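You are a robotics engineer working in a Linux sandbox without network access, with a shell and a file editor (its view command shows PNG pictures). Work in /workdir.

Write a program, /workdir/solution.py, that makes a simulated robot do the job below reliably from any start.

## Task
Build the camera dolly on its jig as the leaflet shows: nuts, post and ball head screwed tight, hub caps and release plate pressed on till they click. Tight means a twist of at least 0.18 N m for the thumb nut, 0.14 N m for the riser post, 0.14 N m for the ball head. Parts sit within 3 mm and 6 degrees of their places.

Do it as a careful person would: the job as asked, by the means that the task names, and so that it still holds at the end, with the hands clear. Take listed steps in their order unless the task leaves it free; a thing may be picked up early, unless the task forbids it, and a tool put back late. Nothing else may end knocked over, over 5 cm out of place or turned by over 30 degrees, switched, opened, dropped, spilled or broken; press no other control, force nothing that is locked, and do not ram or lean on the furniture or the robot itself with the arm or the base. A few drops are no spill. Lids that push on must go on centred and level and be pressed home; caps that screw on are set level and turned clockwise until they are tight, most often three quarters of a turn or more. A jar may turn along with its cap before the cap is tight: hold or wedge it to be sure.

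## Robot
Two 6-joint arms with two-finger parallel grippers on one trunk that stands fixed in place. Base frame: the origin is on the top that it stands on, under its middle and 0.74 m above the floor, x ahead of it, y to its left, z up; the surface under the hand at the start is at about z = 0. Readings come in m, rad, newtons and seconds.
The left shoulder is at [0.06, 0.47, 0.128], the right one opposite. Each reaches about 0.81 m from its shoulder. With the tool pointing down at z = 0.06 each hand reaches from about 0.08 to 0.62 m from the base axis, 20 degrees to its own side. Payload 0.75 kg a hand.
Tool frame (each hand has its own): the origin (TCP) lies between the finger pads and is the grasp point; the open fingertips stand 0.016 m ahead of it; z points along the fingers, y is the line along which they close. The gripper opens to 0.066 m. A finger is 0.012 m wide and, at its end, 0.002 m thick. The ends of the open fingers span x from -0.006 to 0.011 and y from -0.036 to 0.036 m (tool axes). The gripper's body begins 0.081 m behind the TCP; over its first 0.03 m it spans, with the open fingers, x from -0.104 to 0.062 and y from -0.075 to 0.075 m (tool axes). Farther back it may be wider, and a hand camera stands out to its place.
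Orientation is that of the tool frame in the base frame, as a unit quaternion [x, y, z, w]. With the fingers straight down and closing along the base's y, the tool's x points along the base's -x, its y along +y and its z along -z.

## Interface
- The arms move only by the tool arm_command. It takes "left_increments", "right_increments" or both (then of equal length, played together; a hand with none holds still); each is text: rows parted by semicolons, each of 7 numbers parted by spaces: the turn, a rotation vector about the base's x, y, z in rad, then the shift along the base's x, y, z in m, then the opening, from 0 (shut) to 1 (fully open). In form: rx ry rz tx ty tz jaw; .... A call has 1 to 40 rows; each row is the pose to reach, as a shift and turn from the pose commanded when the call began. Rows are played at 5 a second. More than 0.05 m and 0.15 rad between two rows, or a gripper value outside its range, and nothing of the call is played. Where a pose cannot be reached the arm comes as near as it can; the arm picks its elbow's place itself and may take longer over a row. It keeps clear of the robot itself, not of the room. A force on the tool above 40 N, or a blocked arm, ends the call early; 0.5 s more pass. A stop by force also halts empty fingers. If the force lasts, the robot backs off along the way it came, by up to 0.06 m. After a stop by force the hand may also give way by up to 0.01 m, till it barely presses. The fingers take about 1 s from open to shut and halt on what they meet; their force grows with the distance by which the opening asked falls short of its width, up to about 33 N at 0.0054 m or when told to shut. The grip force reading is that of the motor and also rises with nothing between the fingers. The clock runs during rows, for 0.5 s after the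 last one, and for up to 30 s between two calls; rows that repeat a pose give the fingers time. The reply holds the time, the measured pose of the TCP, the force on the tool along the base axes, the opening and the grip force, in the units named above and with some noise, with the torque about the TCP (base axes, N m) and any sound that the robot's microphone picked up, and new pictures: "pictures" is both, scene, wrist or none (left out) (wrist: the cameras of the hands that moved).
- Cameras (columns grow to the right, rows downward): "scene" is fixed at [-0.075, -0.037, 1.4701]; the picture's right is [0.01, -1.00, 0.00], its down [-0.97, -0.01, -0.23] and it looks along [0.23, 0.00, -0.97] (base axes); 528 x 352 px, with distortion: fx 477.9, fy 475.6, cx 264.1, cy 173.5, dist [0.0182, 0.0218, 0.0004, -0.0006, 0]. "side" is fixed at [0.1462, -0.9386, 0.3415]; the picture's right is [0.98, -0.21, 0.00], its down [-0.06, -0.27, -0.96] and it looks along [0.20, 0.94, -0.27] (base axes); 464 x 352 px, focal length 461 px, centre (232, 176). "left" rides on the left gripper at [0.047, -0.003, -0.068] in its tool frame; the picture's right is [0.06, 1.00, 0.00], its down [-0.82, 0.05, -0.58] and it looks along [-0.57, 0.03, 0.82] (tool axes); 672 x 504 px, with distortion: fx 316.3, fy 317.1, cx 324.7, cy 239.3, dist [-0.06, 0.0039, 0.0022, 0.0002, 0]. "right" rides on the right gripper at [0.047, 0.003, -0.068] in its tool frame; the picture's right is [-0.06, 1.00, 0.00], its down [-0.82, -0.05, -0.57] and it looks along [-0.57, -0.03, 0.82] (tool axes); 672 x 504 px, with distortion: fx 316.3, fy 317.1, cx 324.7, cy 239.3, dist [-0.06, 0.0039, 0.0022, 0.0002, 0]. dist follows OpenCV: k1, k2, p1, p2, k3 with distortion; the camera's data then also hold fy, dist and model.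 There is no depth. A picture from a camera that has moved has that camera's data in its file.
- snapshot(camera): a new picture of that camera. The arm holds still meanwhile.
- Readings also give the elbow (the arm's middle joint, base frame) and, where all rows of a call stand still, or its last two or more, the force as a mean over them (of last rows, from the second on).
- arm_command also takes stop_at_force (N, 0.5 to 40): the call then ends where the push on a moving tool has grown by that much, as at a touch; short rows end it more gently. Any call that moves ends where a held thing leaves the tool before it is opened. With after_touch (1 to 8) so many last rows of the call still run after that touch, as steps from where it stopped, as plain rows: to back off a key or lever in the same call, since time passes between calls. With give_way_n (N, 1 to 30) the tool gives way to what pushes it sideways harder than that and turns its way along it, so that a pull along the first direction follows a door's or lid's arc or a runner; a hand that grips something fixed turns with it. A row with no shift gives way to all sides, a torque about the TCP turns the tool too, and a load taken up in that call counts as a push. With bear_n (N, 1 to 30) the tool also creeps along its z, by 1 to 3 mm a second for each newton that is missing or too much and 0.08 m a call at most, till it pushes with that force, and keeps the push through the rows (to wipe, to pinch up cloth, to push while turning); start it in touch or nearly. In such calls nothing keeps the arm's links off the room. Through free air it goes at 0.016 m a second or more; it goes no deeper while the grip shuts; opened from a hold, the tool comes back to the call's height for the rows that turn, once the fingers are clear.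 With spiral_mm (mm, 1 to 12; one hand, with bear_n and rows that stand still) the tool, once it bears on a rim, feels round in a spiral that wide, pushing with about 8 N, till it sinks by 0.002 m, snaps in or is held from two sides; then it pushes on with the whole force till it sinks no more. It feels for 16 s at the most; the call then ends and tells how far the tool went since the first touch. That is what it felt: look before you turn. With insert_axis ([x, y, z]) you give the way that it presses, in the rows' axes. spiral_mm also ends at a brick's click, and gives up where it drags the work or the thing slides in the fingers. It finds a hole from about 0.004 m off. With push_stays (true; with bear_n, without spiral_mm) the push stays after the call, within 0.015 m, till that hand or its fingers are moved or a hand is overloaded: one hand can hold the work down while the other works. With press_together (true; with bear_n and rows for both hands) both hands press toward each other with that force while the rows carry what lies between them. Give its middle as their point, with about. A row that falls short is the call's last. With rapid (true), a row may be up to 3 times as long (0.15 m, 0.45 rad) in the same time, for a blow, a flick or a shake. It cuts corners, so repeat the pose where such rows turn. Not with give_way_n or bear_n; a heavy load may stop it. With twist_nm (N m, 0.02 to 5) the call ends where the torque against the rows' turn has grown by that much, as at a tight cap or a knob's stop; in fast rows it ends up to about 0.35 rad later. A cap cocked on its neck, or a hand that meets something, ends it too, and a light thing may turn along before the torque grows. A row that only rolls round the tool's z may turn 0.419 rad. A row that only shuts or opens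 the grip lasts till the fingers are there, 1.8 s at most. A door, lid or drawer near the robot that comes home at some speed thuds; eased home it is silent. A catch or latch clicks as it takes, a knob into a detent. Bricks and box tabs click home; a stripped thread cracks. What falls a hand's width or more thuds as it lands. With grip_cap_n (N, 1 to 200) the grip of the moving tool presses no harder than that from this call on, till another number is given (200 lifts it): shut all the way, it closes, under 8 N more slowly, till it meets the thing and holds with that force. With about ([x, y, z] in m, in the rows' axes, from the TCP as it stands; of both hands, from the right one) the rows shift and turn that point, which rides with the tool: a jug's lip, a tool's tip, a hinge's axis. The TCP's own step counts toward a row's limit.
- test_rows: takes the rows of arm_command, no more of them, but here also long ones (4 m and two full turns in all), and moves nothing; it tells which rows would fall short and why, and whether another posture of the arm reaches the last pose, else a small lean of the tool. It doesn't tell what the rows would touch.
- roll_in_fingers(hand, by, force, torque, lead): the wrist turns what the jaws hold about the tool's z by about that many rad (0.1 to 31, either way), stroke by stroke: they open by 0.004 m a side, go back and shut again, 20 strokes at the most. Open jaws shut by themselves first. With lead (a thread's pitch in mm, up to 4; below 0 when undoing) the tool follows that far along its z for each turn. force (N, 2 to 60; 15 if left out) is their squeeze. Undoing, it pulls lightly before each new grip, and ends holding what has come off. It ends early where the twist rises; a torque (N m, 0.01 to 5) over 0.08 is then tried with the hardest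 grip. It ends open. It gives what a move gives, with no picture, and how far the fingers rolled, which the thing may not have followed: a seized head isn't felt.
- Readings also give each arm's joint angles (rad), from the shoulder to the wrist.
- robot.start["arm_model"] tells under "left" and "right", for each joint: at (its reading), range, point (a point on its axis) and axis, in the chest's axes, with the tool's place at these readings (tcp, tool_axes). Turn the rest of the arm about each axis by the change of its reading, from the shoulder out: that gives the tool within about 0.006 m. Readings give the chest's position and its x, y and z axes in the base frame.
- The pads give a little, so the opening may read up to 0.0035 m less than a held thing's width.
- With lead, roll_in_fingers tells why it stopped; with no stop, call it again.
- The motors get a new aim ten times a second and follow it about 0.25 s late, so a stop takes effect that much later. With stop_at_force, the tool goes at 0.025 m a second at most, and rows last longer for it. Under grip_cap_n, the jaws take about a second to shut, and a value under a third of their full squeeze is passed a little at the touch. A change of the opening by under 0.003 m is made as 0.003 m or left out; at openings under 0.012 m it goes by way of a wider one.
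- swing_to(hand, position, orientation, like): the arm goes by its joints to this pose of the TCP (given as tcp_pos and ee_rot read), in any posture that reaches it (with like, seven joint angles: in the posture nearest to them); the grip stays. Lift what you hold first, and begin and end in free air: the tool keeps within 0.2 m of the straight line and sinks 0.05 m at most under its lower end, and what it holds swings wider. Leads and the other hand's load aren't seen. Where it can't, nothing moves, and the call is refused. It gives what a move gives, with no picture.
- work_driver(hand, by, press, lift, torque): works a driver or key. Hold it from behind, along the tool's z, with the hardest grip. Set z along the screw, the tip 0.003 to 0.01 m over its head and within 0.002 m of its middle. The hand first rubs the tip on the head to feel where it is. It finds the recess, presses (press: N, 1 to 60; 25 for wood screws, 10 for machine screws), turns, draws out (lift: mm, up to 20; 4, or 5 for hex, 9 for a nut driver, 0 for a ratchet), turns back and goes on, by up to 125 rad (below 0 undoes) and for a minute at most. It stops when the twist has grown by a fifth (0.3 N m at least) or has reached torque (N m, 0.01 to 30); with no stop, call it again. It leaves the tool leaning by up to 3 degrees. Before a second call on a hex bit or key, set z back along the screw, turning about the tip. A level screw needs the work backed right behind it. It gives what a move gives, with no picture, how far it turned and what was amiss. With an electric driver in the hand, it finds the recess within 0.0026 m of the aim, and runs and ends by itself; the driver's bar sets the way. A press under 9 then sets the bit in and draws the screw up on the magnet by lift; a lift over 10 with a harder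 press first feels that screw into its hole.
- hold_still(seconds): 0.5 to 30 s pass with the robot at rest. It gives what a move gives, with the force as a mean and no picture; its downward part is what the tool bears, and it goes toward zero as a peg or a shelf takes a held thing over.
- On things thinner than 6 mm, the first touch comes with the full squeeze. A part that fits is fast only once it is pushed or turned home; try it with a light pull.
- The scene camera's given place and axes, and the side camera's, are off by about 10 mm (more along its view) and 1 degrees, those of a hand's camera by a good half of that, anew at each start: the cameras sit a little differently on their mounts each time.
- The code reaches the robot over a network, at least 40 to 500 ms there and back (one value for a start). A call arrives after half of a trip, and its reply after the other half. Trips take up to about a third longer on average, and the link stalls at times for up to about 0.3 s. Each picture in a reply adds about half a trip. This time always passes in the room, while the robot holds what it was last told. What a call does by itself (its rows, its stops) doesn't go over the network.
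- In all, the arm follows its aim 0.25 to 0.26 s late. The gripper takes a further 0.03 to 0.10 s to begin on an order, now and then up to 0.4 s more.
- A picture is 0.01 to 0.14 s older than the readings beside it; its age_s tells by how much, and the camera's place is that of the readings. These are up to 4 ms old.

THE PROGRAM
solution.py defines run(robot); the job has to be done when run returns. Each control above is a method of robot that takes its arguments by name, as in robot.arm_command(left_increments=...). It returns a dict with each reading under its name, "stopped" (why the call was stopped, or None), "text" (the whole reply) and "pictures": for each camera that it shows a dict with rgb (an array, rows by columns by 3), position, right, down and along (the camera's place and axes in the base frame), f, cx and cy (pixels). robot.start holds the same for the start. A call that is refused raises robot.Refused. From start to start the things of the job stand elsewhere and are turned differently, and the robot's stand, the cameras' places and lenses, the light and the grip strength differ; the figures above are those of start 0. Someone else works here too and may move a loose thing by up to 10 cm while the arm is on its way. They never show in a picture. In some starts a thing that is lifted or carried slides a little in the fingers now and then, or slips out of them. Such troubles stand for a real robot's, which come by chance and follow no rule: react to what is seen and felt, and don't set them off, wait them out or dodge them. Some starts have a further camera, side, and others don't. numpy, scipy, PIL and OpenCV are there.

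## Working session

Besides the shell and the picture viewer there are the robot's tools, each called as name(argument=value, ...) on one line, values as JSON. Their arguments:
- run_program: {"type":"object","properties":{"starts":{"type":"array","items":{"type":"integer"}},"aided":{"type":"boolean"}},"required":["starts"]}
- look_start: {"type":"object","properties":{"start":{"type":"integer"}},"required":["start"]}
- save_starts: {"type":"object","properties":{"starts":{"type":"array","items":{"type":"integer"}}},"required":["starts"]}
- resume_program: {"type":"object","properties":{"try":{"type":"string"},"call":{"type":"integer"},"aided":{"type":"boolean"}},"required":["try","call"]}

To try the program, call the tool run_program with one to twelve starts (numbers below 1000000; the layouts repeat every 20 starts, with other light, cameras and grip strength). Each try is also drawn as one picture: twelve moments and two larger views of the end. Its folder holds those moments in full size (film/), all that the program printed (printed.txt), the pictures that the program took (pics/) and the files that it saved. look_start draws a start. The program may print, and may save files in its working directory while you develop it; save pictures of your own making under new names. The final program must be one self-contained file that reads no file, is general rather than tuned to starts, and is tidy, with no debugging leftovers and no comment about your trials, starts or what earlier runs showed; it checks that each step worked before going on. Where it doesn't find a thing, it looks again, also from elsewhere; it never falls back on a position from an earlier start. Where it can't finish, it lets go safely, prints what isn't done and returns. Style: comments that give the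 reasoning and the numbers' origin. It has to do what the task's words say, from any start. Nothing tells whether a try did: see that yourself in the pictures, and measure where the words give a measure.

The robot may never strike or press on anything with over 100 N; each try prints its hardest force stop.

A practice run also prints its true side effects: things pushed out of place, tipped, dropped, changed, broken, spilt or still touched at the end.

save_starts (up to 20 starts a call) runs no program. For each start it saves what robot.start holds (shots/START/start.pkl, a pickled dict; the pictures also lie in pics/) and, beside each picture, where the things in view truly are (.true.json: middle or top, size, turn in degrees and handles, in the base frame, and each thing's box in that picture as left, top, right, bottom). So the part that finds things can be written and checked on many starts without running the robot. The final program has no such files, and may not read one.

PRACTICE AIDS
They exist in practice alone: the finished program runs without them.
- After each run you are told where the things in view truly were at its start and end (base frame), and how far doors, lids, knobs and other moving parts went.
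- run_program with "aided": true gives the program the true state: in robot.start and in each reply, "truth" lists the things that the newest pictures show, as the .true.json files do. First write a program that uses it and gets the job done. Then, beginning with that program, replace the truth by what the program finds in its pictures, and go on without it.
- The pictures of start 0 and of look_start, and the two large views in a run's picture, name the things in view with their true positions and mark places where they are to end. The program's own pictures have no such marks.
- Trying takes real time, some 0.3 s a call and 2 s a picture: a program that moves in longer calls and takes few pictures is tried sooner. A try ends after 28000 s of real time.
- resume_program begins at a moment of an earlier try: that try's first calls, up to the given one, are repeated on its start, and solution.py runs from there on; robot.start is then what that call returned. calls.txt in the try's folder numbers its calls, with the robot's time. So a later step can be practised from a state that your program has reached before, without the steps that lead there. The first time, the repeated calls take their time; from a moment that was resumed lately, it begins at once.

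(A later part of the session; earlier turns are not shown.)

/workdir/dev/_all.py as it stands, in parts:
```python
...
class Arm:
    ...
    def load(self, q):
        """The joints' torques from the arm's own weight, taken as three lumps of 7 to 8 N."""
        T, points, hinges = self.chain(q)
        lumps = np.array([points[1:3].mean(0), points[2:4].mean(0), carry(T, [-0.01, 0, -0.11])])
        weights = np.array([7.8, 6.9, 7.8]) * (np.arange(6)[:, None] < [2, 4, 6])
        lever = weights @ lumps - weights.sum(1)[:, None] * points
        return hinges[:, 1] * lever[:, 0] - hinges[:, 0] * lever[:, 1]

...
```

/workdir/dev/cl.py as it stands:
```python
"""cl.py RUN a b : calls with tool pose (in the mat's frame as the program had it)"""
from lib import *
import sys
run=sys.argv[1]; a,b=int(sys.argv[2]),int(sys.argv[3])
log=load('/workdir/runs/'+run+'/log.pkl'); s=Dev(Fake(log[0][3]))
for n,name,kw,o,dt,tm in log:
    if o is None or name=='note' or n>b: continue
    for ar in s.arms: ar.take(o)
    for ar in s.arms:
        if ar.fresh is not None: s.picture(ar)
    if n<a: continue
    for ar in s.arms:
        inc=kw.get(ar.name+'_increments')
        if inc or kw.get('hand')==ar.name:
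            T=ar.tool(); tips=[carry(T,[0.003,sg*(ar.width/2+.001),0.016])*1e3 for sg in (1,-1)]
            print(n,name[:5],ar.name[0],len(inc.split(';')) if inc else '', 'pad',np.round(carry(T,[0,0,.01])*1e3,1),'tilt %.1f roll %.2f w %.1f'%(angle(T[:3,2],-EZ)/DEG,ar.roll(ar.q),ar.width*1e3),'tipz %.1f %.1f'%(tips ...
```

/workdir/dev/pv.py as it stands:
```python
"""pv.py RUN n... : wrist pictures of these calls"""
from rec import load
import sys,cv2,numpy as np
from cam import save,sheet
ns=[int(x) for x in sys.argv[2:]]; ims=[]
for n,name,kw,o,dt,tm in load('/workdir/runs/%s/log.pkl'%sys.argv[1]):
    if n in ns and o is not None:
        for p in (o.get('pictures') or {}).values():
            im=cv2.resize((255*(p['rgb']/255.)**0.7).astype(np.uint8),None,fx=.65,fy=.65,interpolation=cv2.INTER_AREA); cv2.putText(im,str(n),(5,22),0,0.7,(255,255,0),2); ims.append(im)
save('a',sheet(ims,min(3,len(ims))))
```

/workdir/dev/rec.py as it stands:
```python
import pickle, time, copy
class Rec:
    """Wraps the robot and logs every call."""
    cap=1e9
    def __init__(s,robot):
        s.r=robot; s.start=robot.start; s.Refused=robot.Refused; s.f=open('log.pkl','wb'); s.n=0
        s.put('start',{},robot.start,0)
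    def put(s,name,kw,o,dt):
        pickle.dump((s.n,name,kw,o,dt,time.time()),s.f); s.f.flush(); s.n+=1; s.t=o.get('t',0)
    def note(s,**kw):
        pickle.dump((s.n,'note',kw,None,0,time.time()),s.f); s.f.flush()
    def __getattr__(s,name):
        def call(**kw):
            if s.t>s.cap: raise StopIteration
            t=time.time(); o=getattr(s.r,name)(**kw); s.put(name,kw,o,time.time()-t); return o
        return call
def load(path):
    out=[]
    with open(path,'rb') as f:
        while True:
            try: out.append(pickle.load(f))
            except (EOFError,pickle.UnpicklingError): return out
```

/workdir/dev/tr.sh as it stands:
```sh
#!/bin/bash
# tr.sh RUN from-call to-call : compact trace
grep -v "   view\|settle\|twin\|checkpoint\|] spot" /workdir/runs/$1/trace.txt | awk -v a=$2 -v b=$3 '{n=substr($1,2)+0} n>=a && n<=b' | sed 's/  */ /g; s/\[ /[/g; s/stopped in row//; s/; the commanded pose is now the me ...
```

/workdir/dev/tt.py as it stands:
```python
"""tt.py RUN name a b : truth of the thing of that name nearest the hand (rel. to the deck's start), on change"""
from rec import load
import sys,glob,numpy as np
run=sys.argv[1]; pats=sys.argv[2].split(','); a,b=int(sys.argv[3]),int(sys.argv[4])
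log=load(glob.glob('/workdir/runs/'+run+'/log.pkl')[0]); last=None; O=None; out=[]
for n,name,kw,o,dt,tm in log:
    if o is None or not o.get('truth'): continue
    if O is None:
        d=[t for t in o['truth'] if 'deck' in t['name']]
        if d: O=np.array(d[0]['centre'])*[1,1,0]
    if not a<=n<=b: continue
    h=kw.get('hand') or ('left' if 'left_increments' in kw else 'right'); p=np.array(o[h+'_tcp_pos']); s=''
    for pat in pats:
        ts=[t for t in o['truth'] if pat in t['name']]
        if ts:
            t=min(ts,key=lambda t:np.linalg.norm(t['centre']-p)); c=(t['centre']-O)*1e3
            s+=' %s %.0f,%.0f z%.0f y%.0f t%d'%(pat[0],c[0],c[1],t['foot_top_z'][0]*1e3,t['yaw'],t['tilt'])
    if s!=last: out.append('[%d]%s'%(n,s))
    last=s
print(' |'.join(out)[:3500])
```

```bash
cd /workdir/dev; ./tr.sh 020_start17 375 470 125 | grep -v "grip \[\|tighten" | awk '{k=$1 $3 $4; if(k!=p)print; p=k}' | grep -v "track axle" | tail -84 | cut -c1-112;  python3 tt.py 020_start17 cap 380 470 | cut -c1-1100
```

```text
[375 865] plan hub cap 0 7.3 left pick 4.4 slack 5.0 tilt 15 [-80.05 150.45 19.07] None
[377 871] track hub cap 0.83 0.82 [-0.06 -0.17 0.1 -1.07 -0.85 -3.96] tilt 90.0
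[383 879] grabbed w 15.6 of 16.3 [-4.7 2.48 -3.64 -14.43 -28.18 10.79] [2.8 -4.1 0.8]
[385 883] track hub cap 0.69 0.69 [-0.25 0.05 0.85 -1.4 -0.82 -4.34] tilt 91.2
[385 883] deck 0.0 0 [-0.64 -0.37 0.0 -0.0 -0.0 14.45]
[385 883] track wheel 0.66 0.66 [0.47 1.13 0.03 0.28 -0.01 1.53] tilt 90.0
[386 885] pushed to 5.5 [1.94 1.73 9.85] 0.8 [-3.4 12.4 1.3]
[387 889] stirred to 5.3 [-0.74 0.92 6.01] 0.2 [-0.8 5.0 -4.4]
[388 890] pushed to 0.0 [0.35 0.98 5.36] 0.9 [-4.1 21.2 3.7]
[389 894] stirred to 0.9 [-0.23 0.76 4.31] 0.2 [-3.0 10.6 -4.6]
[391 898] braced [0.71 1.23 0.39 -1.18 -0.09 -5.88] [-2.6 -6.7 2.4]
[392 900] press left 12 [0.21 -1.44 -0.85 -7.86 -4.97 -0.29] [-0.6 17.6 6.1] False w 15.2
[392 900] press right 12 [-0.88 0.46 0.11 0.89 0.9 3.79] [0.1 -13.2 -2.2] False w 26.0
[393 901] press left 19 [0.55 -7.54 0.17 -36.74 -19.11 5.78] [0.3 20.2 -3.0] False w 15.2
[393 901] press right 19 [-1.39 1.24 0.43 3.01 3.98 1.38] [1.6 -19.2 -0.9] False w 26.0
[394 902] stop  3 (left hand): the force on the tool passed its limit at 52 N (the readings are from after the s
[395 903] stop  3 (left hand): the force on the tool passed its limit at 52 N (the readings are from after the s
[396 904] press left 26 [0.7 -7.7 -0.56 -43.08 -27.07 0.26] [-0.7 -1.4 0.3] False w 15.0
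[396 904] press right 26 [-0.99 0.3 0.38 4.65 6.03 5.46] [-1.4 0.0 -1.1] False w 26.0
[400 910] TROUBLE the hub cap did not click
[400 910] TROUBLE there is no way to take the hub cap to its place
[403 920] deck 0.6 406 [-0.09 0.79 0.01 -0.43 -0.44 8.22]
[417 993] deck 0.6 450 [-0.15 -0.13 -0.02 0.25 0.29 13.83]
[417 993] plan hub cap 2 20.0 right pick 1.6 slack 5.0 tilt 0 [-79.96 -219.95 19.09] [-34.0 115.0 19.15]
[419 1034] track hub cap 0.68 0.68 [-0.0 -0.04 0.04 -4.59 -1.89 -10.8] tilt 90.0
[421 1037] grabbed w 15.0 of 16.3 [-0.35 1.21 0.83 -0.83 -5.49 2.23] [-0.9 -1.3 -0.1]
[423 1044] track hub cap 0.7 0.7 [0.23 0.12 -0.38 0.31 37.02 -2.3] tilt 88.3
[424 1047] down [0.44 0.47 -0.16 4.27 -1.06 -2.86] [1.2 2.5 8.3]
[426 1050] track hub cap 0.72 0.72 [0.59 0.43 -0.0 -1.32 0.03 -11.39] tilt 90.0
[426 1050] plan hub cap 0 3.3 left pick 0.4 slack 5.0 tilt 15 [-41.41 115.52 19.15] None
[429 1071] track hub cap 0.77 0.76 [0.09 0.17 0.02 -0.41 0.44 11.7] tilt 90.0
[431 1074] grabbed w 15.2 of 16.3 [0.39 -0.8 2.65 2.07 -5.49 8.05] [1.2 -3.2 -0.3]
[433 1084] track hub cap 0.7 0.7 [-0.04 0.3 0.69 14.49 0.41 1.17] tilt 89.3
[433 1084] deck 0.0 0 [-0.15 -0.13 0.0 -0.0 -0.0 13.83]
[433 1084] track wheel 0.49 0.49 [1.1 -1.21 0.01 0.31 0.0 1.87] tilt 90.0
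[434 1086] ['heard: snap']
[434 1086] pushed to 5.5 [1.7 -1.05 15.06] 1.6 [-8.6 29.6 6.7]
[436 1090] TROUBLE there is no way to take the hub cap to its place
[439 1120] deck 0.64 408 [0.03 -0.39 0.01 0.32 -0.17 14.16]
[439 1120] plan hub cap 1 8.3 left pick 1.0 slack 5.0 tilt 26 [-64.49 80.19 20.58] [-42.0 115.0 11.0]
[441 1135] track hub cap 0.56 0.64 [-1.66 2.73 0.28 30.53 114.16 -441.42] tilt 21.6
[441 1135] plan hub cap 0 4.2 right pick 4.5 slack 5.0 tilt 54 [-65.36 81.6 20.57] None
[443 1148] track hub cap 0.45 0.44 [5.83 1.05 14.89 373.96 3110.53 12.52] tilt 159.0
[443 1148] plan hub cap 2 19.2 left pick 4.0 slack 3.5 tilt 57 [-65.2 83.39 20.55] [-34.0 115.0 19.15]
[445 1188] track hub cap 0.41 0.57 [-4.04 -2.55 -0.15 -47.26 -31.59 -24.43] tilt 160.5
[448 1193] grabbed w 15.0 of 16.3 [0.29 0.87 0.61 2.04 -11.68 12.2] [-0.5 -0.9 0.6]
[450 1202] track hub cap 0.45 0.45 [0.5 -0.2 0.36 0.16 -75.29 6.44] tilt 94.5
[451 1205] down [-0.07 -1.25 8.5 -20.85 1.93 2.64] [5.8 -5.4 14.9]
[453 1208] track hub cap 0.4 0.51 [-1.38 -2.72 0.19 14.59 48.46 -10.3] tilt 87.2
[453 1208] plan hub cap 0 3.1 right pick 0.4 slack 5.0 tilt 12 [-43.37 112.36 19.72] None
[456 1223] track hub cap 0.6 0.61 [-15.19 0.55 -0.19 42.74 3093.44 0.52] tilt 90.0
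[456 1223] plan hub cap 0 3.6 right pick 1.0 slack 5.0 tilt 15 [-42.57 112.69 19.14] None
[457 1232] track hub cap 0.61 0.62 [-0.54 0.1 0.01 -0.29 -0.82 -7.37] tilt 90.0
[460 1237] grabbed w 15.2 of 16.3 [-0.38 -0.75 0.7 -8.61 6.98 6.65] [1.4 1.9 0.2]
[463 1251] track hub cap 0.68 0.68 [0.03 -0.75 -1.3 -113.41 4.57 -19.34] tilt 87.6
[463 1251] deck 0.4 214 [0.22 -0.64 0.0 -0.05 -0.04 36.36]
[463 1251] track wheel 0.01 0.01 [-0.56 -0.71 -0.0 0.12 0.01 8.36] tilt 90.0
[464 1254] ['heard: pop']
[464 1254] pushed to 5.5 [8.92 -22.98 10.26] 2.3 [16.0 -8.2 5.2]
[465 1255] track hub cap 0.66 0.66 [0.1 -0.16 -0.35 -12.46 -2.5 8.48] tilt 91.0
[465 1255] deck first 0.03 other 0.41
[465 1255] deck 0.03 188 [0.25 -1.38 -0.0 0.03 0.0 34.82]
[465 1255] track wheel 0.0 0.0 [-0.53 0.53 0.0 -0.05 -0.0 0.3] tilt 90.0
[466 1258] pushed to 5.5 [5.99 -9.56 6.55] 1.1 [3.3 -6.4 4.3]
[468 1260] track hub cap 0.66 0.66 [-0.07 0.05 0.06 0.56 -1.66 7.32] tilt 92.0
[468 1260] deck first 0.0 other 0.1
[468 1260] deck 0.0 178 [0.23 -0.82 -0.0 0.01 0.0 36.14]
[468 1260] track wheel 0.0 0.0 [-0.86 -0.46 0.0 -0.02 -0.0 19.3] tilt 90.0
[469 1264] pushed to 5.5 [5.11 -5.08 3.55] 0.8 [2.5 -4.6 3.2]
[469 1264] TROUBLE the hub cap does not go on
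[380] c -80,149 z11 y19 t90 |[383] c -84,148 z12 y-177 t90 |[384] c -86,149 z41 y-177 t90 |[385] c -69,81 z47 y-179 t90 |[386] c -70,72 z37 y110 t99 |[387] c -69,68 z40 y100 t101 |[388] c -69,68 z39 y98 t100 |[389] c -69,67 z41 y91 t98 |[390] c -80,-221 z11 y19 t90 |[391] c 69,-67 z41 y72 t91 |[392] c -69,67 z40 y92 t98 |[393] c -68,65 z41 y94 t95 |[394] c -68,65 z41 y97 t95 |[396] c 69,-68 z42 y3 t90 |[397] c -68,65 z41 y97 t95 |[398] c -80,-221 z11 y19 t90 |[399] c -68,65 z41 y155 t91 |[401] c 68,65 z42 y5 t90 |[402] c -68,65 z41 y155 t91 |[404] c -80,-221 z11 y19 t90 |[405] c 68,65 z42 y5 t90 |[406] c -68,65 z41 y155 t91 |[407] c 68,65 z42 y5 t90 |[410] c -68,65 z41 y155 t91 |[412] c 69,-68 z42 y4 t90 |[414] c -80,-221 z11 y19 t90 |[421] c -80,-221 z11 y155 t90 |[422] c -80,-221 z39 y-166 t90 |[423] c -42,118 z61 y73 t90 |[424] c -42,114 z11 y17 t92 |[425] c -41,114 z11 y-90 t90 |[427] c 69,-68 z42 y4 t90 |[428] c -41,114 z11 y-90 t90 |[431] c -41,113 z13 y-81 t90 |[432] c -41,112 z42 y-66 t90 |[433] c -67,86 z43 y137 t90 |[434] c -67,79 z41 y-152 t90 |[435] c -68,63 z42 y-180 t90
```

```bash
cd /workdir/dev; python3 - <<'E'
from lib import *
log=load('../runs/020_start17/log.pkl')
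for n,name,kw,o,dt,tm in log:
    if o is not None and 386<=n<=399:
        ex=[l for l in o['text'].split('\n') if not l.startswith(('left_','right_','t:','chest','left joints','right joints'))]
        if ex: print(n,ex)
    if o is not None and n==462:
        R=np.array([[float(x) for x in r.split()] for r in kw['right_increments'].split(';')]); print(len(R)); print((R[:14,3:6]*1e3).round().tolist()); print(R[:14,:3].round(2).tolist())
E
python3 cl.py 020_start17 459 464 | cut -c1-130; python3 pv.py 020_start17 399 433 457 463
```

```text
394 ['stops so far: 1, the hardest at 52 N', 'stopped in row 3 (left hand): the force on the tool passed its limit at 52 N (the readings are from after the stop); the commanded pose is now the measured one']
395 ['stops so far: 1, the hardest at 52 N']
396 ['stops so far: 1, the hardest at 52 N']
397 ['stops so far: 1, the hardest at 52 N']
398 ['stops so far: 1, the hardest at 52 N']
399 ['stops so far: 1, the hardest at 52 N']
38
[[2.0, -7.0, -4.0], [2.0, -12.0, -5.0], [2.0, -17.0, -5.0], [2.0, -22.0, -6.0], [2.0, -27.0, -6.0], [2.0, -32.0, -7.0], [2.0, -37.0, -7.0], [2.0, -42.0, -7.0], [2.0, -47.0, -8.0], [2.0, -52.0, -8.0], [3.0, -57.0, -9.0], [3.0, -62.0, -9.0], [3.0, -67.0, -9.0], [3.0, -72.0, -10.0]]
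[[-0.01, -0.0, 0.01], [-0.01, -0.0, 0.01], [-0.01, -0.0, 0.01], [-0.01, -0.0, 0.01], [-0.01, -0.0, 0.01], [-0.01, -0.0, 0.01], [-0.01, -0.0, 0.01], [-0.01, -0.0, 0.01], [-0.01, -0.0, 0.01], [-0.01, -0.0, 0.01], [-0.01, -0.0, 0.01], [-0.01, -0.0, 0.01], [-0.01, -0.0, 0.01], [-0.01, -0.0, 0.01]]
459 arm_c r 2 pad [-39.50 111.70  21.50] tilt 15.4 roll 1.06 w 26.0 tipz 16.4 16.6 F [-4.00 -6.00  0.00] tw -0.00 
460 arm_c r 4 pad [-39.20 111.80  22.60] tilt 15.4 roll 1.06 w 15.2 tipz 17.6 17.7 F [1.00 2.00 0.00] tw -0.02 
461 arm_c r 5 pad [-39.10 112.00  52.00] tilt 15.4 roll 1.07 w 15.2 tipz 47.0 47.1 F [ 1.00  3.00 -3.00] tw 0.02 
462 arm_c r 38 pad [-44.10 -56.10  63.30] tilt 15.6 roll 0.78 w 15.2 tipz 58.8 57.9 F [ 2.00 25.00  5.00] tw -0.27 
463 arm_c r 18 pad [-51.30 -85.20  76.50] tilt 19.4 roll 2.31 w 15.2 tipz 72.3 71.4 F [12.00  2.00 23.00] tw -0.14 
464 arm_c r 9 pad [-42.50 -80.30  61.60] tilt 22.8 roll 2.12 w 15.2 tipz 57.6 56.8 F [16.00 -8.00  5.00] tw 0.18 
```

View /workdir/v/a.png

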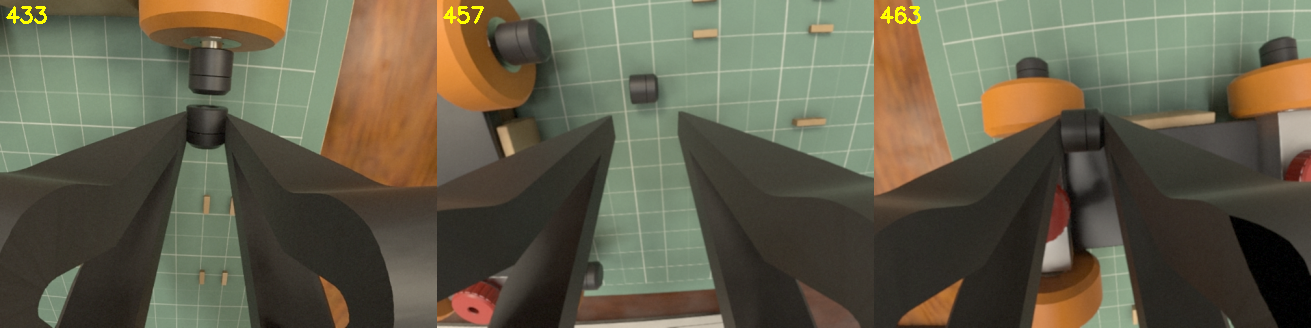

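```bash
cd /workdir/dev; n=$(grep "checkpoint c14" ../runs/020_start15/trace.txt | awk '{print $NF}'); ./tr.sh 020_start15 $n 999 110 | grep "push\|stir\|TROU\|press\|grabbed\|heard" | head -32; echo; grep -B3 -A4 "limit at" ../runs/020_start14/trace.txt | sed 's/  */ /g' | cut -c1-120; echo; grep -B2 "TROUBLE" ../runs/020_start7/trace.txt | sed 's/  */ /g' | cut -c1-120; python3 tt.py 020_start7 axle 0 40 | cut -c1-300; grep -h "heard" ../runs/020*/trace.txt | awk '{$1="";$2=""; print}' | sort | uniq -c
```

```text
[443 1024] grabbed w 39.0 of 40.0 [2.15 0.59 -2.13 -3.77 -29.04 7.73] [-3.5 -2.7 4.1]
[446 1034] pushed to 0.5 [1.86 -2.35 6.38] 3.6 [0.1 -2.7 5.6]
[447 1038] stirred to 0.5 [0.88 -2.84 5.4] 3.0 [-4.9 -11.9 -1.5]
[448 1042] stirred to 0.5 [1.69 -3.31 5.01] 3.0 [2.7 5.2 10.2]
[451 1046] pushed to 0.5 [1.61 -2.11 6.35] 4.0 [-2.9 -4.3 4.4]
[452 1050] stirred to 0.5 [1.24 -2.14 5.26] 3.3 [-7.5 -12.1 -1.8]
[453 1054] stirred to 0.5 [1.44 -2.01 5.25] 3.4 [1.6 4.2 13.0]
[456 1058] pushed to 0.5 [0.93 -2.91 6.3] 4.1 [-6.3 -12.0 0.6]
[457 1062] stirred to 0.5 [1.41 -3.4 6.08] 4.1 [-3.9 -10.9 1.6]
[458 1066] stirred to 0.5 [1.03 -3.64 5.92] 3.8 [-5.6 -13.4 0.8]
[458 1066] TROUBLE the release plate does not go on
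[470 1092] grabbed w 38.7 of 40.0 [2.04 0.73 -1.19 -2.74 -17.55 -1.05] [-1.7 -0.7 1.5]
[473 1104] pushed to 0.5 [1.46 -2.15 6.74] 1.5 [1.1 0.3 8.6]
[474 1108] stirred to 0.5 [1.19 -3.41 5.87] 1.2 [3.8 8.1 11.5]
[475 1112] stirred to 0.5 [1.18 -3.59 5.76] 1.1 [4.5 8.1 11.2]
[478 1117] pushed to 0.5 [1.75 -2.66 6.56] 2.3 [-2.9 -5.8 3.5]
[479 1121] stirred to 0.5 [0.93 -0.23 4.89] 2.1 [-2.4 -4.1 4.6]
[483 1129] press right 12 [0.31 0.2 -0.16 2.72 4.27 0.65] [0.8 1.4 10.1] False w 18.0
[484 1130] press right 19 [0.41 -0.34 -0.67 3.94 9.04 -0.91] [1.1 2.6 18.1] False w 18.0
[485 1131] press right 26 [0.57 -0.78 -0.7 7.37 17.13 -1.29] [0.8 2.8 25.7] False w 17.7
[486 1132] press right 33 [0.56 -1.45 -0.93 9.33 23.61 -0.26] [-1.0 -2.1 25.2] False w 17.0
[487 1134] ['heard: snap']
[488 1134] press right 40 [0.29 -1.09 -0.23 14.51 28.23 5.04] [-3.4 -6.4 -3.8] True w 18.0

[425 1076] press right 26 [-0.19 -0.42 -0.98 2.92 -2.50 0.08] [ 4.90 11.10 24.90] False w 17.5
[426 1078] press right 33 [-0.37 -0.79 -0.95 1.33 -8.33 1.43] [ 2.90 6.30 29.50] False w 17.3
[427 1079] ['heard: snap']
[427 1079] stop stopped in row 3 (right hand): the force on the tool passed its limit at 40 N (the readings are from aft
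[428 1080] press right 40 [-0.49 -0.85 -1.05 0.82 -9.19 3.75] [3.20 7.10 3.60] True w 17.8
[430 1084] view right 2076 True [-0.22 0.17 -0.09 -0.20 -0.23 -0.39] 

[37 153] grabbed w 0.0 of 22.0 [ 0.11 0.65 1.66 12.18 -1.62 4.10] [ 1.90 1.20 -0.80]
[39 157] view right 1894 True [ 0.03 -0.23 -0.19 -0.94 -1.20 1.31] 
[39 157] TROUBLE the axle is not where it was
[0] a 100,-190 z11 y-90 t0 |[1] a 130,100 z11 y124 t0 |[2] a 100,-190 z11 y-90 t0 |[4] a 130,100 z11 y124 t0 |[11] a 100,-190 z11 y-90 t0 |[18] a 130,100 z11 y124 t0 |[23] a 129,100 z37 y124 t0 |[24] a 66,-2 z84 y90 t1 |[25] a 68,-1 z65 y90 t0 |[26] a 69,-1 z59 y90 t0 |[27] a 69,-1 z54 y90 t0 |[28] 
      1   ['heard: pop']
     82   ['heard: snap']
      1   ['heard: thud']
```

```bash
cd /workdir; wc -l src/*; cat src/a_head.py src/b_view.py src/c_shape.py
```

```text
    86 src/a_head.py
   186 src/b_view.py
   155 src/c_shape.py
   137 src/d_fit.py
   354 src/e_arm.py
   119 src/f_kind.py
   406 src/g_scene.py
   213 src/h_plan.py
   557 src/i_build.py
  2213 total
"""Builds the camera dolly."""
import collections
import contextlib
import itertools

import cv2
import numpy as np
from scipy.spatial import ConvexHull
from scipy.spatial.transform import Rotation

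cv2.setNumThreads(1)
MM = 1e-3
DEG = np.pi / 180
EX, EY, EZ = np.eye(3)


# ---------------------------------------------------------------------------------------------
# Poses (4 x 4 matrices)
# ---------------------------------------------------------------------------------------------

def rot(v):
    """The rotation matrix of a rotation vector."""
    return cv2.Rodrigues(np.array(v, float))[0]


def rotvec(R):
    return Rotation.from_matrix(R).as_rotvec()


def pose(R=np.eye(3), p=(0, 0, 0)):
    T = np.eye(4)
    T[:3, :3], T[:3, 3] = R, p
    return T


def inv(T):
    return pose(T[:3, :3].T, -T[:3, :3].T @ T[:3, 3])


def carry(T, points):
    return np.asarray(points, float) @ T[:3, :3].T + T[:3, 3]


def shifted(T, by):
    return pose(T[:3, :3], T[:3, 3] + by)


def nudged(T, step):
    """T shifted by step[:3] and turned about its own origin by step[3:], in the outer axes."""
    return pose(rot(step[3:]) @ T[:3, :3], T[:3, 3] + step[:3])


def gap(A, B):
    """The step that nudges B onto A."""
    return np.concatenate([A[:3, 3] - B[:3, 3], rotvec(A[:3, :3] @ B[:3, :3].T)])


def norm(v):
    return float(np.sqrt(np.dot(v, v)))


def unit(v):
    return np.asarray(v, float) / (norm(v) + 1e-12)


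def angle(a, b):
    return float(np.arccos(np.clip(unit(a) @ unit(b), -1, 1)))


def skew(v):
    return np.array([[0, -v[2], v[1]], [v[2], 0, -v[0]], [-v[1], v[0], 0]])


def axes(z, y):
    """The rotation with that z axis whose y axis comes nearest to y."""
    z = unit(z)
    y = unit(y - z * (z @ y))
    return np.array([skew(y) @ z, y, z]).T


def turn_onto(a, b):
    """The least rotation that takes direction a to direction b."""
    return rot(unit(skew(a) @ b) * angle(a, b))


DOWN = axes(-EZ, EY)


# ---------------------------------------------------------------------------------------------
# Pictures, and the cutting mat as a ruler
# ---------------------------------------------------------------------------------------------
# All work is done in the mat's frame: origin on the bench under the mat's middle, x away from
# the robot, y to its left.

MAT_Z = 11 * MM
MAT_HALF = np.array([143, 399]) * MM
# The printed lines, measured with the hand cameras. Those across the mat's length lie up to
# 0.4 mm off an even pitch, in a pattern that repeats after five lines.
PITCH = np.array([19.73, 19.91]) * MM
LINES = [(np.arange(14) - 6.5) * PITCH[0],
         np.arange(-19, 20) * PITCH[1] + np.resize([.15, -.36, 0, .31, -.16], 39) * MM]
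BOLDNESS = np.array([6, 1.3, 7.4, 2.9, 8.2])
MAT_RGB = np.array([100, 122, 90.])     # every camera's colours are scaled to show the mat so


def greenish(rgb):
    r, g, b = np.moveaxis(rgb.astype(np.float32) + 2, -1, 0)
    return (g > 1.08 * r) & (g > 1.15 * b) & (g > 30)


def colour_gain(rgb):
    """Gains that undo a camera's cast, from a picture whose greenest seventh is mat."""
    px = cv2.GaussianBlur(rgb, (0, 0), 2).reshape(-1, 3).astype(float) + 1
    px = px[px[:, 1] > 60]
    green = np.minimum(px[:, 1] / np.sqrt(px[:, 0] * px[:, 2]), 1.15 * px[:, 1] / px[:, 0])
    return MAT_RGB / np.median(px[green > np.percentile(green, 85)], 0)


class View:
    """A picture with its lens and, in T, the camera's pose (x right, y down, z along)."""

    def __init__(self, picture, gain):
        self.rgb = np.clip(picture['rgb'] * gain, 0, 255).astype(np.uint8)
        self.smooth = cv2.GaussianBlur(self.rgb, (0, 0), 0.7)
        self.f = picture['f']
        self.K = np.array([[self.f, 0, picture['cx']],
                           [0, picture.get('fy', self.f), picture['cy']], [0, 0, 1]])
        self.dist = np.array(picture.get('dist', np.zeros(5)), float)
        self.T = np.eye(4)

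    def project(self, points):
        """Pixels of points; those behind the lens or far beside it land outside the picture."""
        P = (points - self.T[:3, 3]) @ self.T[:3, :3]
        depth = np.maximum(P[..., 2], np.maximum(np.hypot(P[..., 0], P[..., 1]) / 2, 1e-6))
        x, y = P[..., 0] / depth, P[..., 1] / depth
        r2 = x * x + y * y
        k1, k2, p1, p2, k3 = self.dist
        g = 1 + r2 * (k1 + r2 * (k2 + r2 * k3))
        xy = np.stack([x * g + 2 * p1 * x * y + p2 * (r2 + 2 * x * x),
                       y * g + p1 * (r2 + 2 * y * y) + 2 * p2 * x * y], -1)
        return xy * self.K.diagonal()[:2] + self.K[:2, 2]

    def rays(self, pixels):
        """Directions of pixels in the camera's axes."""
        xy = cv2.undistortPointsIter(np.asarray(pixels, float).reshape(-1, 1, 2), self.K,
                                     self.dist, None, None, (3, 15, 1e-7)).reshape(-1, 2)
        return np.c_[xy, np.ones(len(xy))]

    def on_level(self, pixels, z):
        """Where the pixels' rays meet the level z (rays that don't sink end far away)."""
        d = self.rays(pixels) @ self.T[:3, :3].T
        return self.T[:3, 3] + d * ((z - self.T[2, 3]) / np.minimum(d[:, 2], -1e-3))[:, None]

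    def grid_points(self):
        """Rays of points on thin bright lines over green, the normals of the planes that these
        lines span with the lens, and the lines' boldness."""
        ground = cv2.morphologyEx(self.smooth, cv2.MORPH_OPEN, np.ones((7, 7), np.uint8))
        ok = cv2.erode(greenish(ground).astype(np.uint8), np.ones((7, 7), np.uint8),
                       borderValue=0) > 0
        g = np.log(cv2.GaussianBlur(self.rgb.astype(np.float32).mean(2), (0, 0), 1.2) + 8)
        gx, gy = cv2.Sobel(g, -1, 1, 0) / 8, cv2.Sobel(g, -1, 0, 1) / 8
        xx, yy, xy = (cv2.Sobel(g, -1, i, j) / 4 for i, j in ((2, 0), (0, 2), (1, 1)))
        a, b, c = (cv2.GaussianBlur(m, (0, 0), 2) for m in
                   (xx * xx - yy * yy, 2 * xy * (xx + yy), xx * xx + yy * yy + 2 * xy * xy))
        bend = (xx + yy) / 2 - np.hypot((xx - yy) / 2, xy)
        # A line curves the brightness one way only; crossings and grain do so both ways.
        at = np.nonzero(ok & (bend < -0.008) & (np.hypot(a, b) > 0.75 * c))
        across = np.arctan2(b[at], a[at]) / 2
        n = np.c_[np.cos(across), np.sin(across)]
        to_crest = -n * ((gx[at] * n[:, 0] + gy[at] * n[:, 1]) / bend[at])[:, None]
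        keep = np.flatnonzero(np.abs(to_crest).max(1, initial=0) <= 0.6)
        if len(keep) < 80:
            return None
        keep = keep[::1 + len(keep) // 3000]
        pixels = np.c_[at[1], at[0]][keep] + to_crest[keep]
        rays = self.rays(pixels)
        planes = np.cross(rays, self.rays(pixels + n[keep, ::-1] * [-1, 1]))
        return rays, planes / np.linalg.norm(planes, axis=1)[:, None], -bend[at][keep]

    def place(self, lines, expected, cov):
        """Takes the pose that the grid's lines tell, or else the one expected (with covariance
        cov). Returns what the lines tell of it (an information matrix), or None."""
        self.T, info = expected, None
        unsure = np.any(np.sqrt(cov.diagonal()) > np.repeat([3 * MM, 0.7 * DEG], 3))
        if lines is not None and (not unsure or len(lines[0]) > 500 and self.lock_on_grid(
                *lines[:2]) and self.pick_cell(*lines, expected, cov)):
            info = self.fit_grid(*lines[:2], cov)
        miss = gap(self.T, expected)
        self.on_grid = info is not None and miss @ np.linalg.solve(cov, miss) < 60
        self.T = self.T if self.on_grid else expected
        return info if self.on_grid else None

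    def lock_on_grid(self, rays, planes):
        """Brings a pose that is some degrees off onto the grid, up to whole cells: first on a
        small patch, where a wrong tilt does little harm, then on more and more of it."""
        for width in (0.15, 0.08, 0.04):
            N = planes @ self.T[:3, :3].T
            axis = (np.abs(N[:, 0]) <= np.abs(N[:, 1])).astype(int)    # what each line measures
            r, J = np.where(axis == 0, N[:, 1], N[:, 0]), np.where(axis == 0, N[:, 0], -N[:, 1])
            w = 1 / (1 + (r / width) ** 2) ** 2
            self.T = nudged(self.T, [0, 0, 0, 0, 0, -(w * J) @ r / ((w * J) @ J)])
        D = rays @ self.T[:3, :3].T
        u = D[:, :2] / np.maximum(-D[:, 2:], 0.1)
        heights = self.T[2, 3] - MAT_Z + np.arange(-30, 30, 1.5) * MM
        apart = np.linalg.norm(u - u[::len(u) // 60, None], axis=2) * heights.mean()
        apart = apart[(apart < 0.05).sum(1).argmax()]
        # At the right height, the lines' distances from the lens all have the same phase.
        waves = np.exp(2j * np.pi * np.outer(heights, (u / PITCH)[np.arange(len(u)), axis])
                       - (apart / 0.04) ** 2)
        sums = np.stack([waves[:, axis == k].sum(1) for k in (0, 1)], 1)
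        best = np.abs(sums).sum(1).argmax()
        xy = (np.array([0.5, 0]) - np.angle(sums[best]) / 2 / np.pi) * PITCH
        xy += np.round((self.T[:2, 3] - xy) / PITCH) * PITCH
        self.T = pose(self.T[:3, :3], [*xy, heights[best] + MAT_Z])
        for radius in (0.04, 0.06, 0.09, 0.14, 0.22, 1):
            near = apart < radius
            fitted = self.fit_grid(rays[near], planes[near], np.diag([4e-4] * 3 + [2e-3] * 3), 9)
        return fitted is not None

    def pick_cell(self, rays, planes, boldness, expected, cov):
        """Shifts the pose by the whole cells that best agree with the expected pose, with the
        mat's outline and with its pattern of bold and faint lines. Returns if that was clear."""
        cells = np.arange(-9, 10)
        small = cv2.medianBlur(self.rgb, 7)[::4, ::4]
        rows, cols = np.indices(small.shape[:2])
        P = self.on_level(4 * np.c_[cols.ravel(), rows.ravel()], MAT_Z)
        red, green = (small[..., k].ravel().astype(float) for k in (0, 1))
        vote = greenish(small).ravel() - 0.7 * ((red > 1.5 * green) & (red > 25) & (red < 170))
        inside = [np.abs(P[:, k] + cells[:, None] * PITCH[k]) < MAT_HALF[k] for k in (0, 1)]
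        score = (inside[0] * vote) @ inside[1].T / 10
        N, D = planes @ self.T[:3, :3].T, rays @ self.T[:3, :3].T
        across = (np.abs(N[:, 0]) <= np.abs(N[:, 1])) & (D[:, 2] < -0.3)
        y = self.T[1, 3] + (D[across, 1] * (MAT_Z - self.T[2, 3]) / D[across, 2])
        line = np.round(y / PITCH[1]).astype(int) + 19
        if len(np.unique(line)) > 5:
            score += [20 * np.corrcoef(boldness[across], BOLDNESS[(line + k) % 5])[0, 1]
                      for k in cells]
        shifts = np.stack(np.meshgrid(cells, cells, indexing='ij'), -1) * PITCH
        miss = gap(self.T, expected) + np.pad(shifts, ((0, 0), (0, 0), (0, 4)))
        score -= (miss @ np.linalg.inv(cov) * miss).sum(-1) / 2
        self.T = shifted(self.T, [*shifts.reshape(-1, 2)[score.argmax()], 0])
        return score.max() - np.sort(score.ravel())[-2] > 8

    def fit_grid(self, rays, planes, prior_cov, spare=0):
        """Refines the pose on the lines. Returns what they alone tell of it (an information
        matrix), or None with the pose as it was if they don't agree with it. While the cell is
        in doubt, spare lines are allowed for beyond the printed ones."""
        start, prior, i = self.T, np.linalg.inv(prior_cov), np.arange(len(rays))
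        N = planes @ start[:3, :3].T
        axis = (np.abs(N[:, 0]) <= np.abs(N[:, 1])).astype(int)
        T = start
        for width in (8, 5, 3, 2, 1.2, 0.7, 0.5, 0.5):      # pixels
            D = rays @ T[:3, :3].T
            D[:, 2] = np.minimum(D[:, 2], -0.05)
            depth = (MAT_Z - T[2, 3]) / D[:, 2]
            P = T[:3, 3] + D * depth[:, None]
            off = []
            for k, lines in enumerate(LINES):
                n = np.clip(np.round((P[:, k] - lines[0]) / PITCH[k]), -spare,
                            len(lines) - 1 + spare).astype(int)
                off.append(P[:, k] - (lines[0] + n * PITCH[k] if spare else lines[n]))
            g = np.eye(3)[axis] - np.outer(D[i, axis] / D[:, 2], EZ)
            scale = self.f / (depth * np.linalg.norm((g @ T[:3, :3])[:, :2], axis=1))
            r = np.where(axis == 0, *off) * scale
            J = np.c_[g, np.cross(P - T[:3, 3], g)] * scale[:, None]
            w = 1 / (1 + (r / width) ** 2) ** 2 / max(width, 1) ** 2
            info = J.T @ (J * w[:, None])
            T = nudged(T, np.linalg.solve(info + prior, prior @ gap(start, T) - J.T @ (w * r)))
        if (np.abs(r) < (1.3 if spare else 0.7)).mean() < 0.6:
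            return None
        self.T = T
        return info


# ---------------------------------------------------------------------------------------------
# Shapes, as unions of convex solids. Sizes are in mm, measured with the hand cameras.
# ---------------------------------------------------------------------------------------------

def block(*spans):
    """A box's corners; a span is (from, to) or a width about the middle."""
    return np.array(list(itertools.product(*[s if np.ndim(s) else (-s / 2, s / 2)
                                             for s in spans]))) * MM


def rod(*rings, axis=2, at=(0, 0, 0)):
    """A turned solid's corners, from rings of (diameter, place along the axis)."""
    a = np.arange(24) * np.pi / 12
    points = [np.c_[d / 2 * np.cos(a), d / 2 * np.sin(a), np.full(24, z)] for d, z in rings]
    return (np.roll(np.concatenate(points), axis - 2, 1) + at) * MM


class Shape:
    """marks are outlines drawn on its faces (holes, pads), each with that face's normal; seams
    are rings drawn round its z axis."""

    def __init__(self, *solids, marks=(), seams=(), spacing=1.6 * MM):
        self.solids, self.corners, self.faces = solids, np.concatenate(solids), []
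        edges = [(a, b, n, n) for ring, n in marks for a, b in zip(ring, np.roll(ring, 1, 0))]
        edges += [(a, b, *[unit((a + b) * [1, 1, 0])] * 2)
                  for ring in seams for a, b in zip(ring, np.roll(ring, 1, 0))]
        for points in solids:
            hull = ConvexHull(points)
            self.faces.append(np.unique(hull.equations.round(7), axis=0))
            for i, j in np.argwhere(hull.neighbors > np.arange(hull.nsimplex)[:, None]):
                n, m = hull.equations[[i, hull.neighbors[i, j]], :3]
                if n @ m < 0.9999:
                    edges.append((*points[np.delete(hull.simplices[i], j)], n, m))
        samples = []
        for a, b, n, m in edges:
            count = int(norm(b - a) / spacing) + 1
            samples += [(a + (b - a) * (k + 0.5) / count, (b - a) / count, n, m)
                        for k in range(count)]
        # Points along the edges, the stretch that each stands for, and the faces that meet there.
        self.points, self.stretch, self.n, self.m = np.array(samples).transpose(1, 0, 2)
        cosine = (self.n * self.m).sum(1)
        self.sharp = (cosine < 0.87) | (cosine > 0.99999)
        self.probes = np.r_[self.corners, self.points[self.sharp][::2]]
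        self.low, self.high = self.corners.min(0), self.corners.max(0)
        self.middle = (self.low + self.high) / 2
        self.radius = np.linalg.norm(self.corners - self.middle, axis=1).max()

    def distance(self, points):
        """How far points lie outside, at least."""
        return np.min([(points @ f[:, :3].T + f[:, 3]).max(-1) for f in self.faces], 0)

    def hides(self, points, eye):
        hidden = np.zeros(len(points), bool)
        for f in self.faces:
            a, b = points @ f[:, :3].T + f[:, 3] + 1e-4, f[:, :3] @ eye + f[:, 3] + 1e-4
            t = a / (a - b + 1e-15)
            hidden |= (np.where(a > b, t, 0).max(1, initial=0)
                       < np.where(a > b, 1, t).min(1, initial=1))
        return hidden

    def contour(self, eye):
        """Which edge points show from there, and for those on an outline the way out of it."""
        ray = eye - self.points
        one, other = (ray * self.n).sum(1) > 0, (ray * self.m).sum(1) > 0
        i = np.flatnonzero((one != other) | (one & self.sharp))
        i = i[~self.hides(self.points[i], eye)]
        return i, (self.n + self.m)[i] * (one != other)[i, None]


def clearance(a, A, b, B, enough):
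    """The gap between shape a at pose A and shape b at B, as far as it is less than enough."""
    for one, other, T in ((a, b, inv(B) @ A), (b, a, inv(A) @ B)):
        P = carry(T, one.probes)
        P = P[np.all((P > other.low - enough) & (P < other.high + enough), axis=1)]
        if len(P):
            enough = min(enough, other.distance(P).min())
    return enough


def ground(points, beyond=0.0):
    """The height of mat or bench under points."""
    return MAT_Z * np.all(np.abs(points[..., :2]) < MAT_HALF + beyond, axis=-1)


def rested(shape, T):
    """T raised or lowered until the shape stands on mat or bench."""
    P = carry(T, shape.probes)
    return shifted(T, EZ * (ground(P, -1 * MM) - P[:, 2]).max())


# A part's z axis points back along the way that it goes on, from the face that leads.
AXLE = Shape(block(70, 22, (0, 16)),
             *[rod((8, 35 * s), (8, 66.3 * s), (6, 67.3 * s), axis=0, at=(0, 0, 8))
               for s in (1, -1)], marks=[(rod((7, 16)), EZ), (rod((7, 0)), -EZ)])
NUT = Shape(rod((26.8, 4), (28.8, 5), (28.8, 13), (26.8, 14)), rod((15, 0), (15, 4)),
            marks=[(rod((7, 14)), EZ), (rod((7, 0)), -EZ)])
WHEEL = Shape(rod((46, 0), (52, 3), (52, 19), (46, 22)),
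              marks=[(rod((d, z)), n) for d in (8.2, 22) for z, n in ((0, -EZ), (22, EZ))])
CAP = Shape(rod((16.3, 0), (16.3, 14), (12.5, 16)), marks=[(rod((8, 0)), -EZ)],
            seams=[rod((16.3, 9.8))])
POST = Shape(rod((24.8, 0), (24.8, 36)), rod((9.5, 36), (9.5, 44)), marks=[(rod((9.5, 0)), -EZ)],
             seams=[rod((24.8, 10)), rod((24.8, 32))])
HEAD = Shape(rod((34.2, 0), (34.2, 33), (26, 36)), rod((23, 36), (17, 40), (10, 42.5)),
             rod((10, 42), (10, 46.7)), block(46.7, 43.4, (46.7, 52.5)),
             *[block(32, (17.8 * s, 21.2 * s), (52.5, 56.5)) for s in (1, -1)],
             *[block((20.8 * s, 23.3 * s), 15, (52.5, 55.3)) for s in (1, -1)],
             marks=[(rod((9.5, 0)), -EZ)])
PLATE = Shape(block(40, 34, (0, 9)), rod((6.4, 9), (6.4, 14.3)),
              marks=[(block(34, (6 * s, 14 * s), (9, 9))[[0, 2, 6, 4]], EZ) for s in (1, -1)])

# The deck and its jig, in the mat's frame.
STUD_X, CHANNEL_Z, DECK_Z = 68 * MM, 41.5 * MM, 44.5 * MM
DECK = Shape(block(170, 64, (33.5, 41.5)), block(112, 64, (41.5, 44.5)),
             *[block((80 * s, 85 * s), 64, (41.5, 44.5)) for s in (1, -1)],
             *[rod((6, 41.5), (6, 68), (4, 69), at=(68 * s, 0, 0)) for s in (1, -1)],
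             rod((9.5, 44.5), (9.5, 53)))
JIG = Shape(block(184, 49, (11, 33.5)),
            *[block(64, (32.7 * s, 38.5 * s), (11, 40.5)) for s in (1, -1)],
            *[block((85.7 * s, 92 * s), 40, (33.5, 40.5)) for s in (1, -1)])
CRADLES = [Shape(*[block((near * s, far * s), length, (11, top)) + np.array([x, y, 0]) * MM
                   for s in (1, -1)], spacing=3 * MM)
           for x, near, far, length, top in ((5, 17, 21, 18, 18), (-80, 6.5, 11.5, 14.4, 14))
           for y in (-220, -150, 150, 220)]
# The leaflet is an A3 card that leans back by 29 degrees from its foot, with a prop behind it.
LEAFLET = Shape(np.r_[block((0, 144), 420, (0, 0)), block((144, 144), 420, (260, 260))],
                spacing=8 * MM)
# The robot's mast and the arms' feet, in the base frame.
STAND = Shape(rod((100, 0), (100, 60)), rod((50, 60), (50, 450)),
              *[rod((d, 0), (d, top), at=(60, y, 0)) for y in (470, -470)
                for d, top in ((180, 45), (100, 130))], spacing=15 * MM)


def finger(side):
    """A shut finger in the tool's frame. Only its end is pad; behind that it falls back."""
    def solid(*sections):
        return np.concatenate([block(x, (y[0] * side, y[1] * side), (z, z))
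                               for z, x, y in sections])
    return Shape(solid((16, (-3, 9), (0, 2)), (0, (-8.5, 12.5), (1.5, 9.5)),
                       (-22, (-16, 17), (3.5, 20)), (-55, (-27, 22), (6, 30))),
                 solid((-26, (10, 20), (5, 21)), (-40, (10, 30), (5, 29)),
                       (-75, (-22, 24), (5, 31))), spacing=3 * MM)


FINGERS = {1: finger(1), -1: finger(-1)}
# The fingers' rail, the hand's camera, the housing on the other side, and the wrist.
HAND = Shape(block((-24, 22), 152, (-97, -72)), block((20, 62), 34, (-95, -68)),
             block((-106, -35), 56, (-136, -94)), block((-36, 26), 70, (-200, -97)),
             spacing=7 * MM)
FOREARM = Shape(block(70, 70, (0, 310)), spacing=10 * MM)


def fingers(tool, width):
    return [(FINGERS[s], tool @ pose(p=EY * s * width / 2)) for s in (1, -1)]
```

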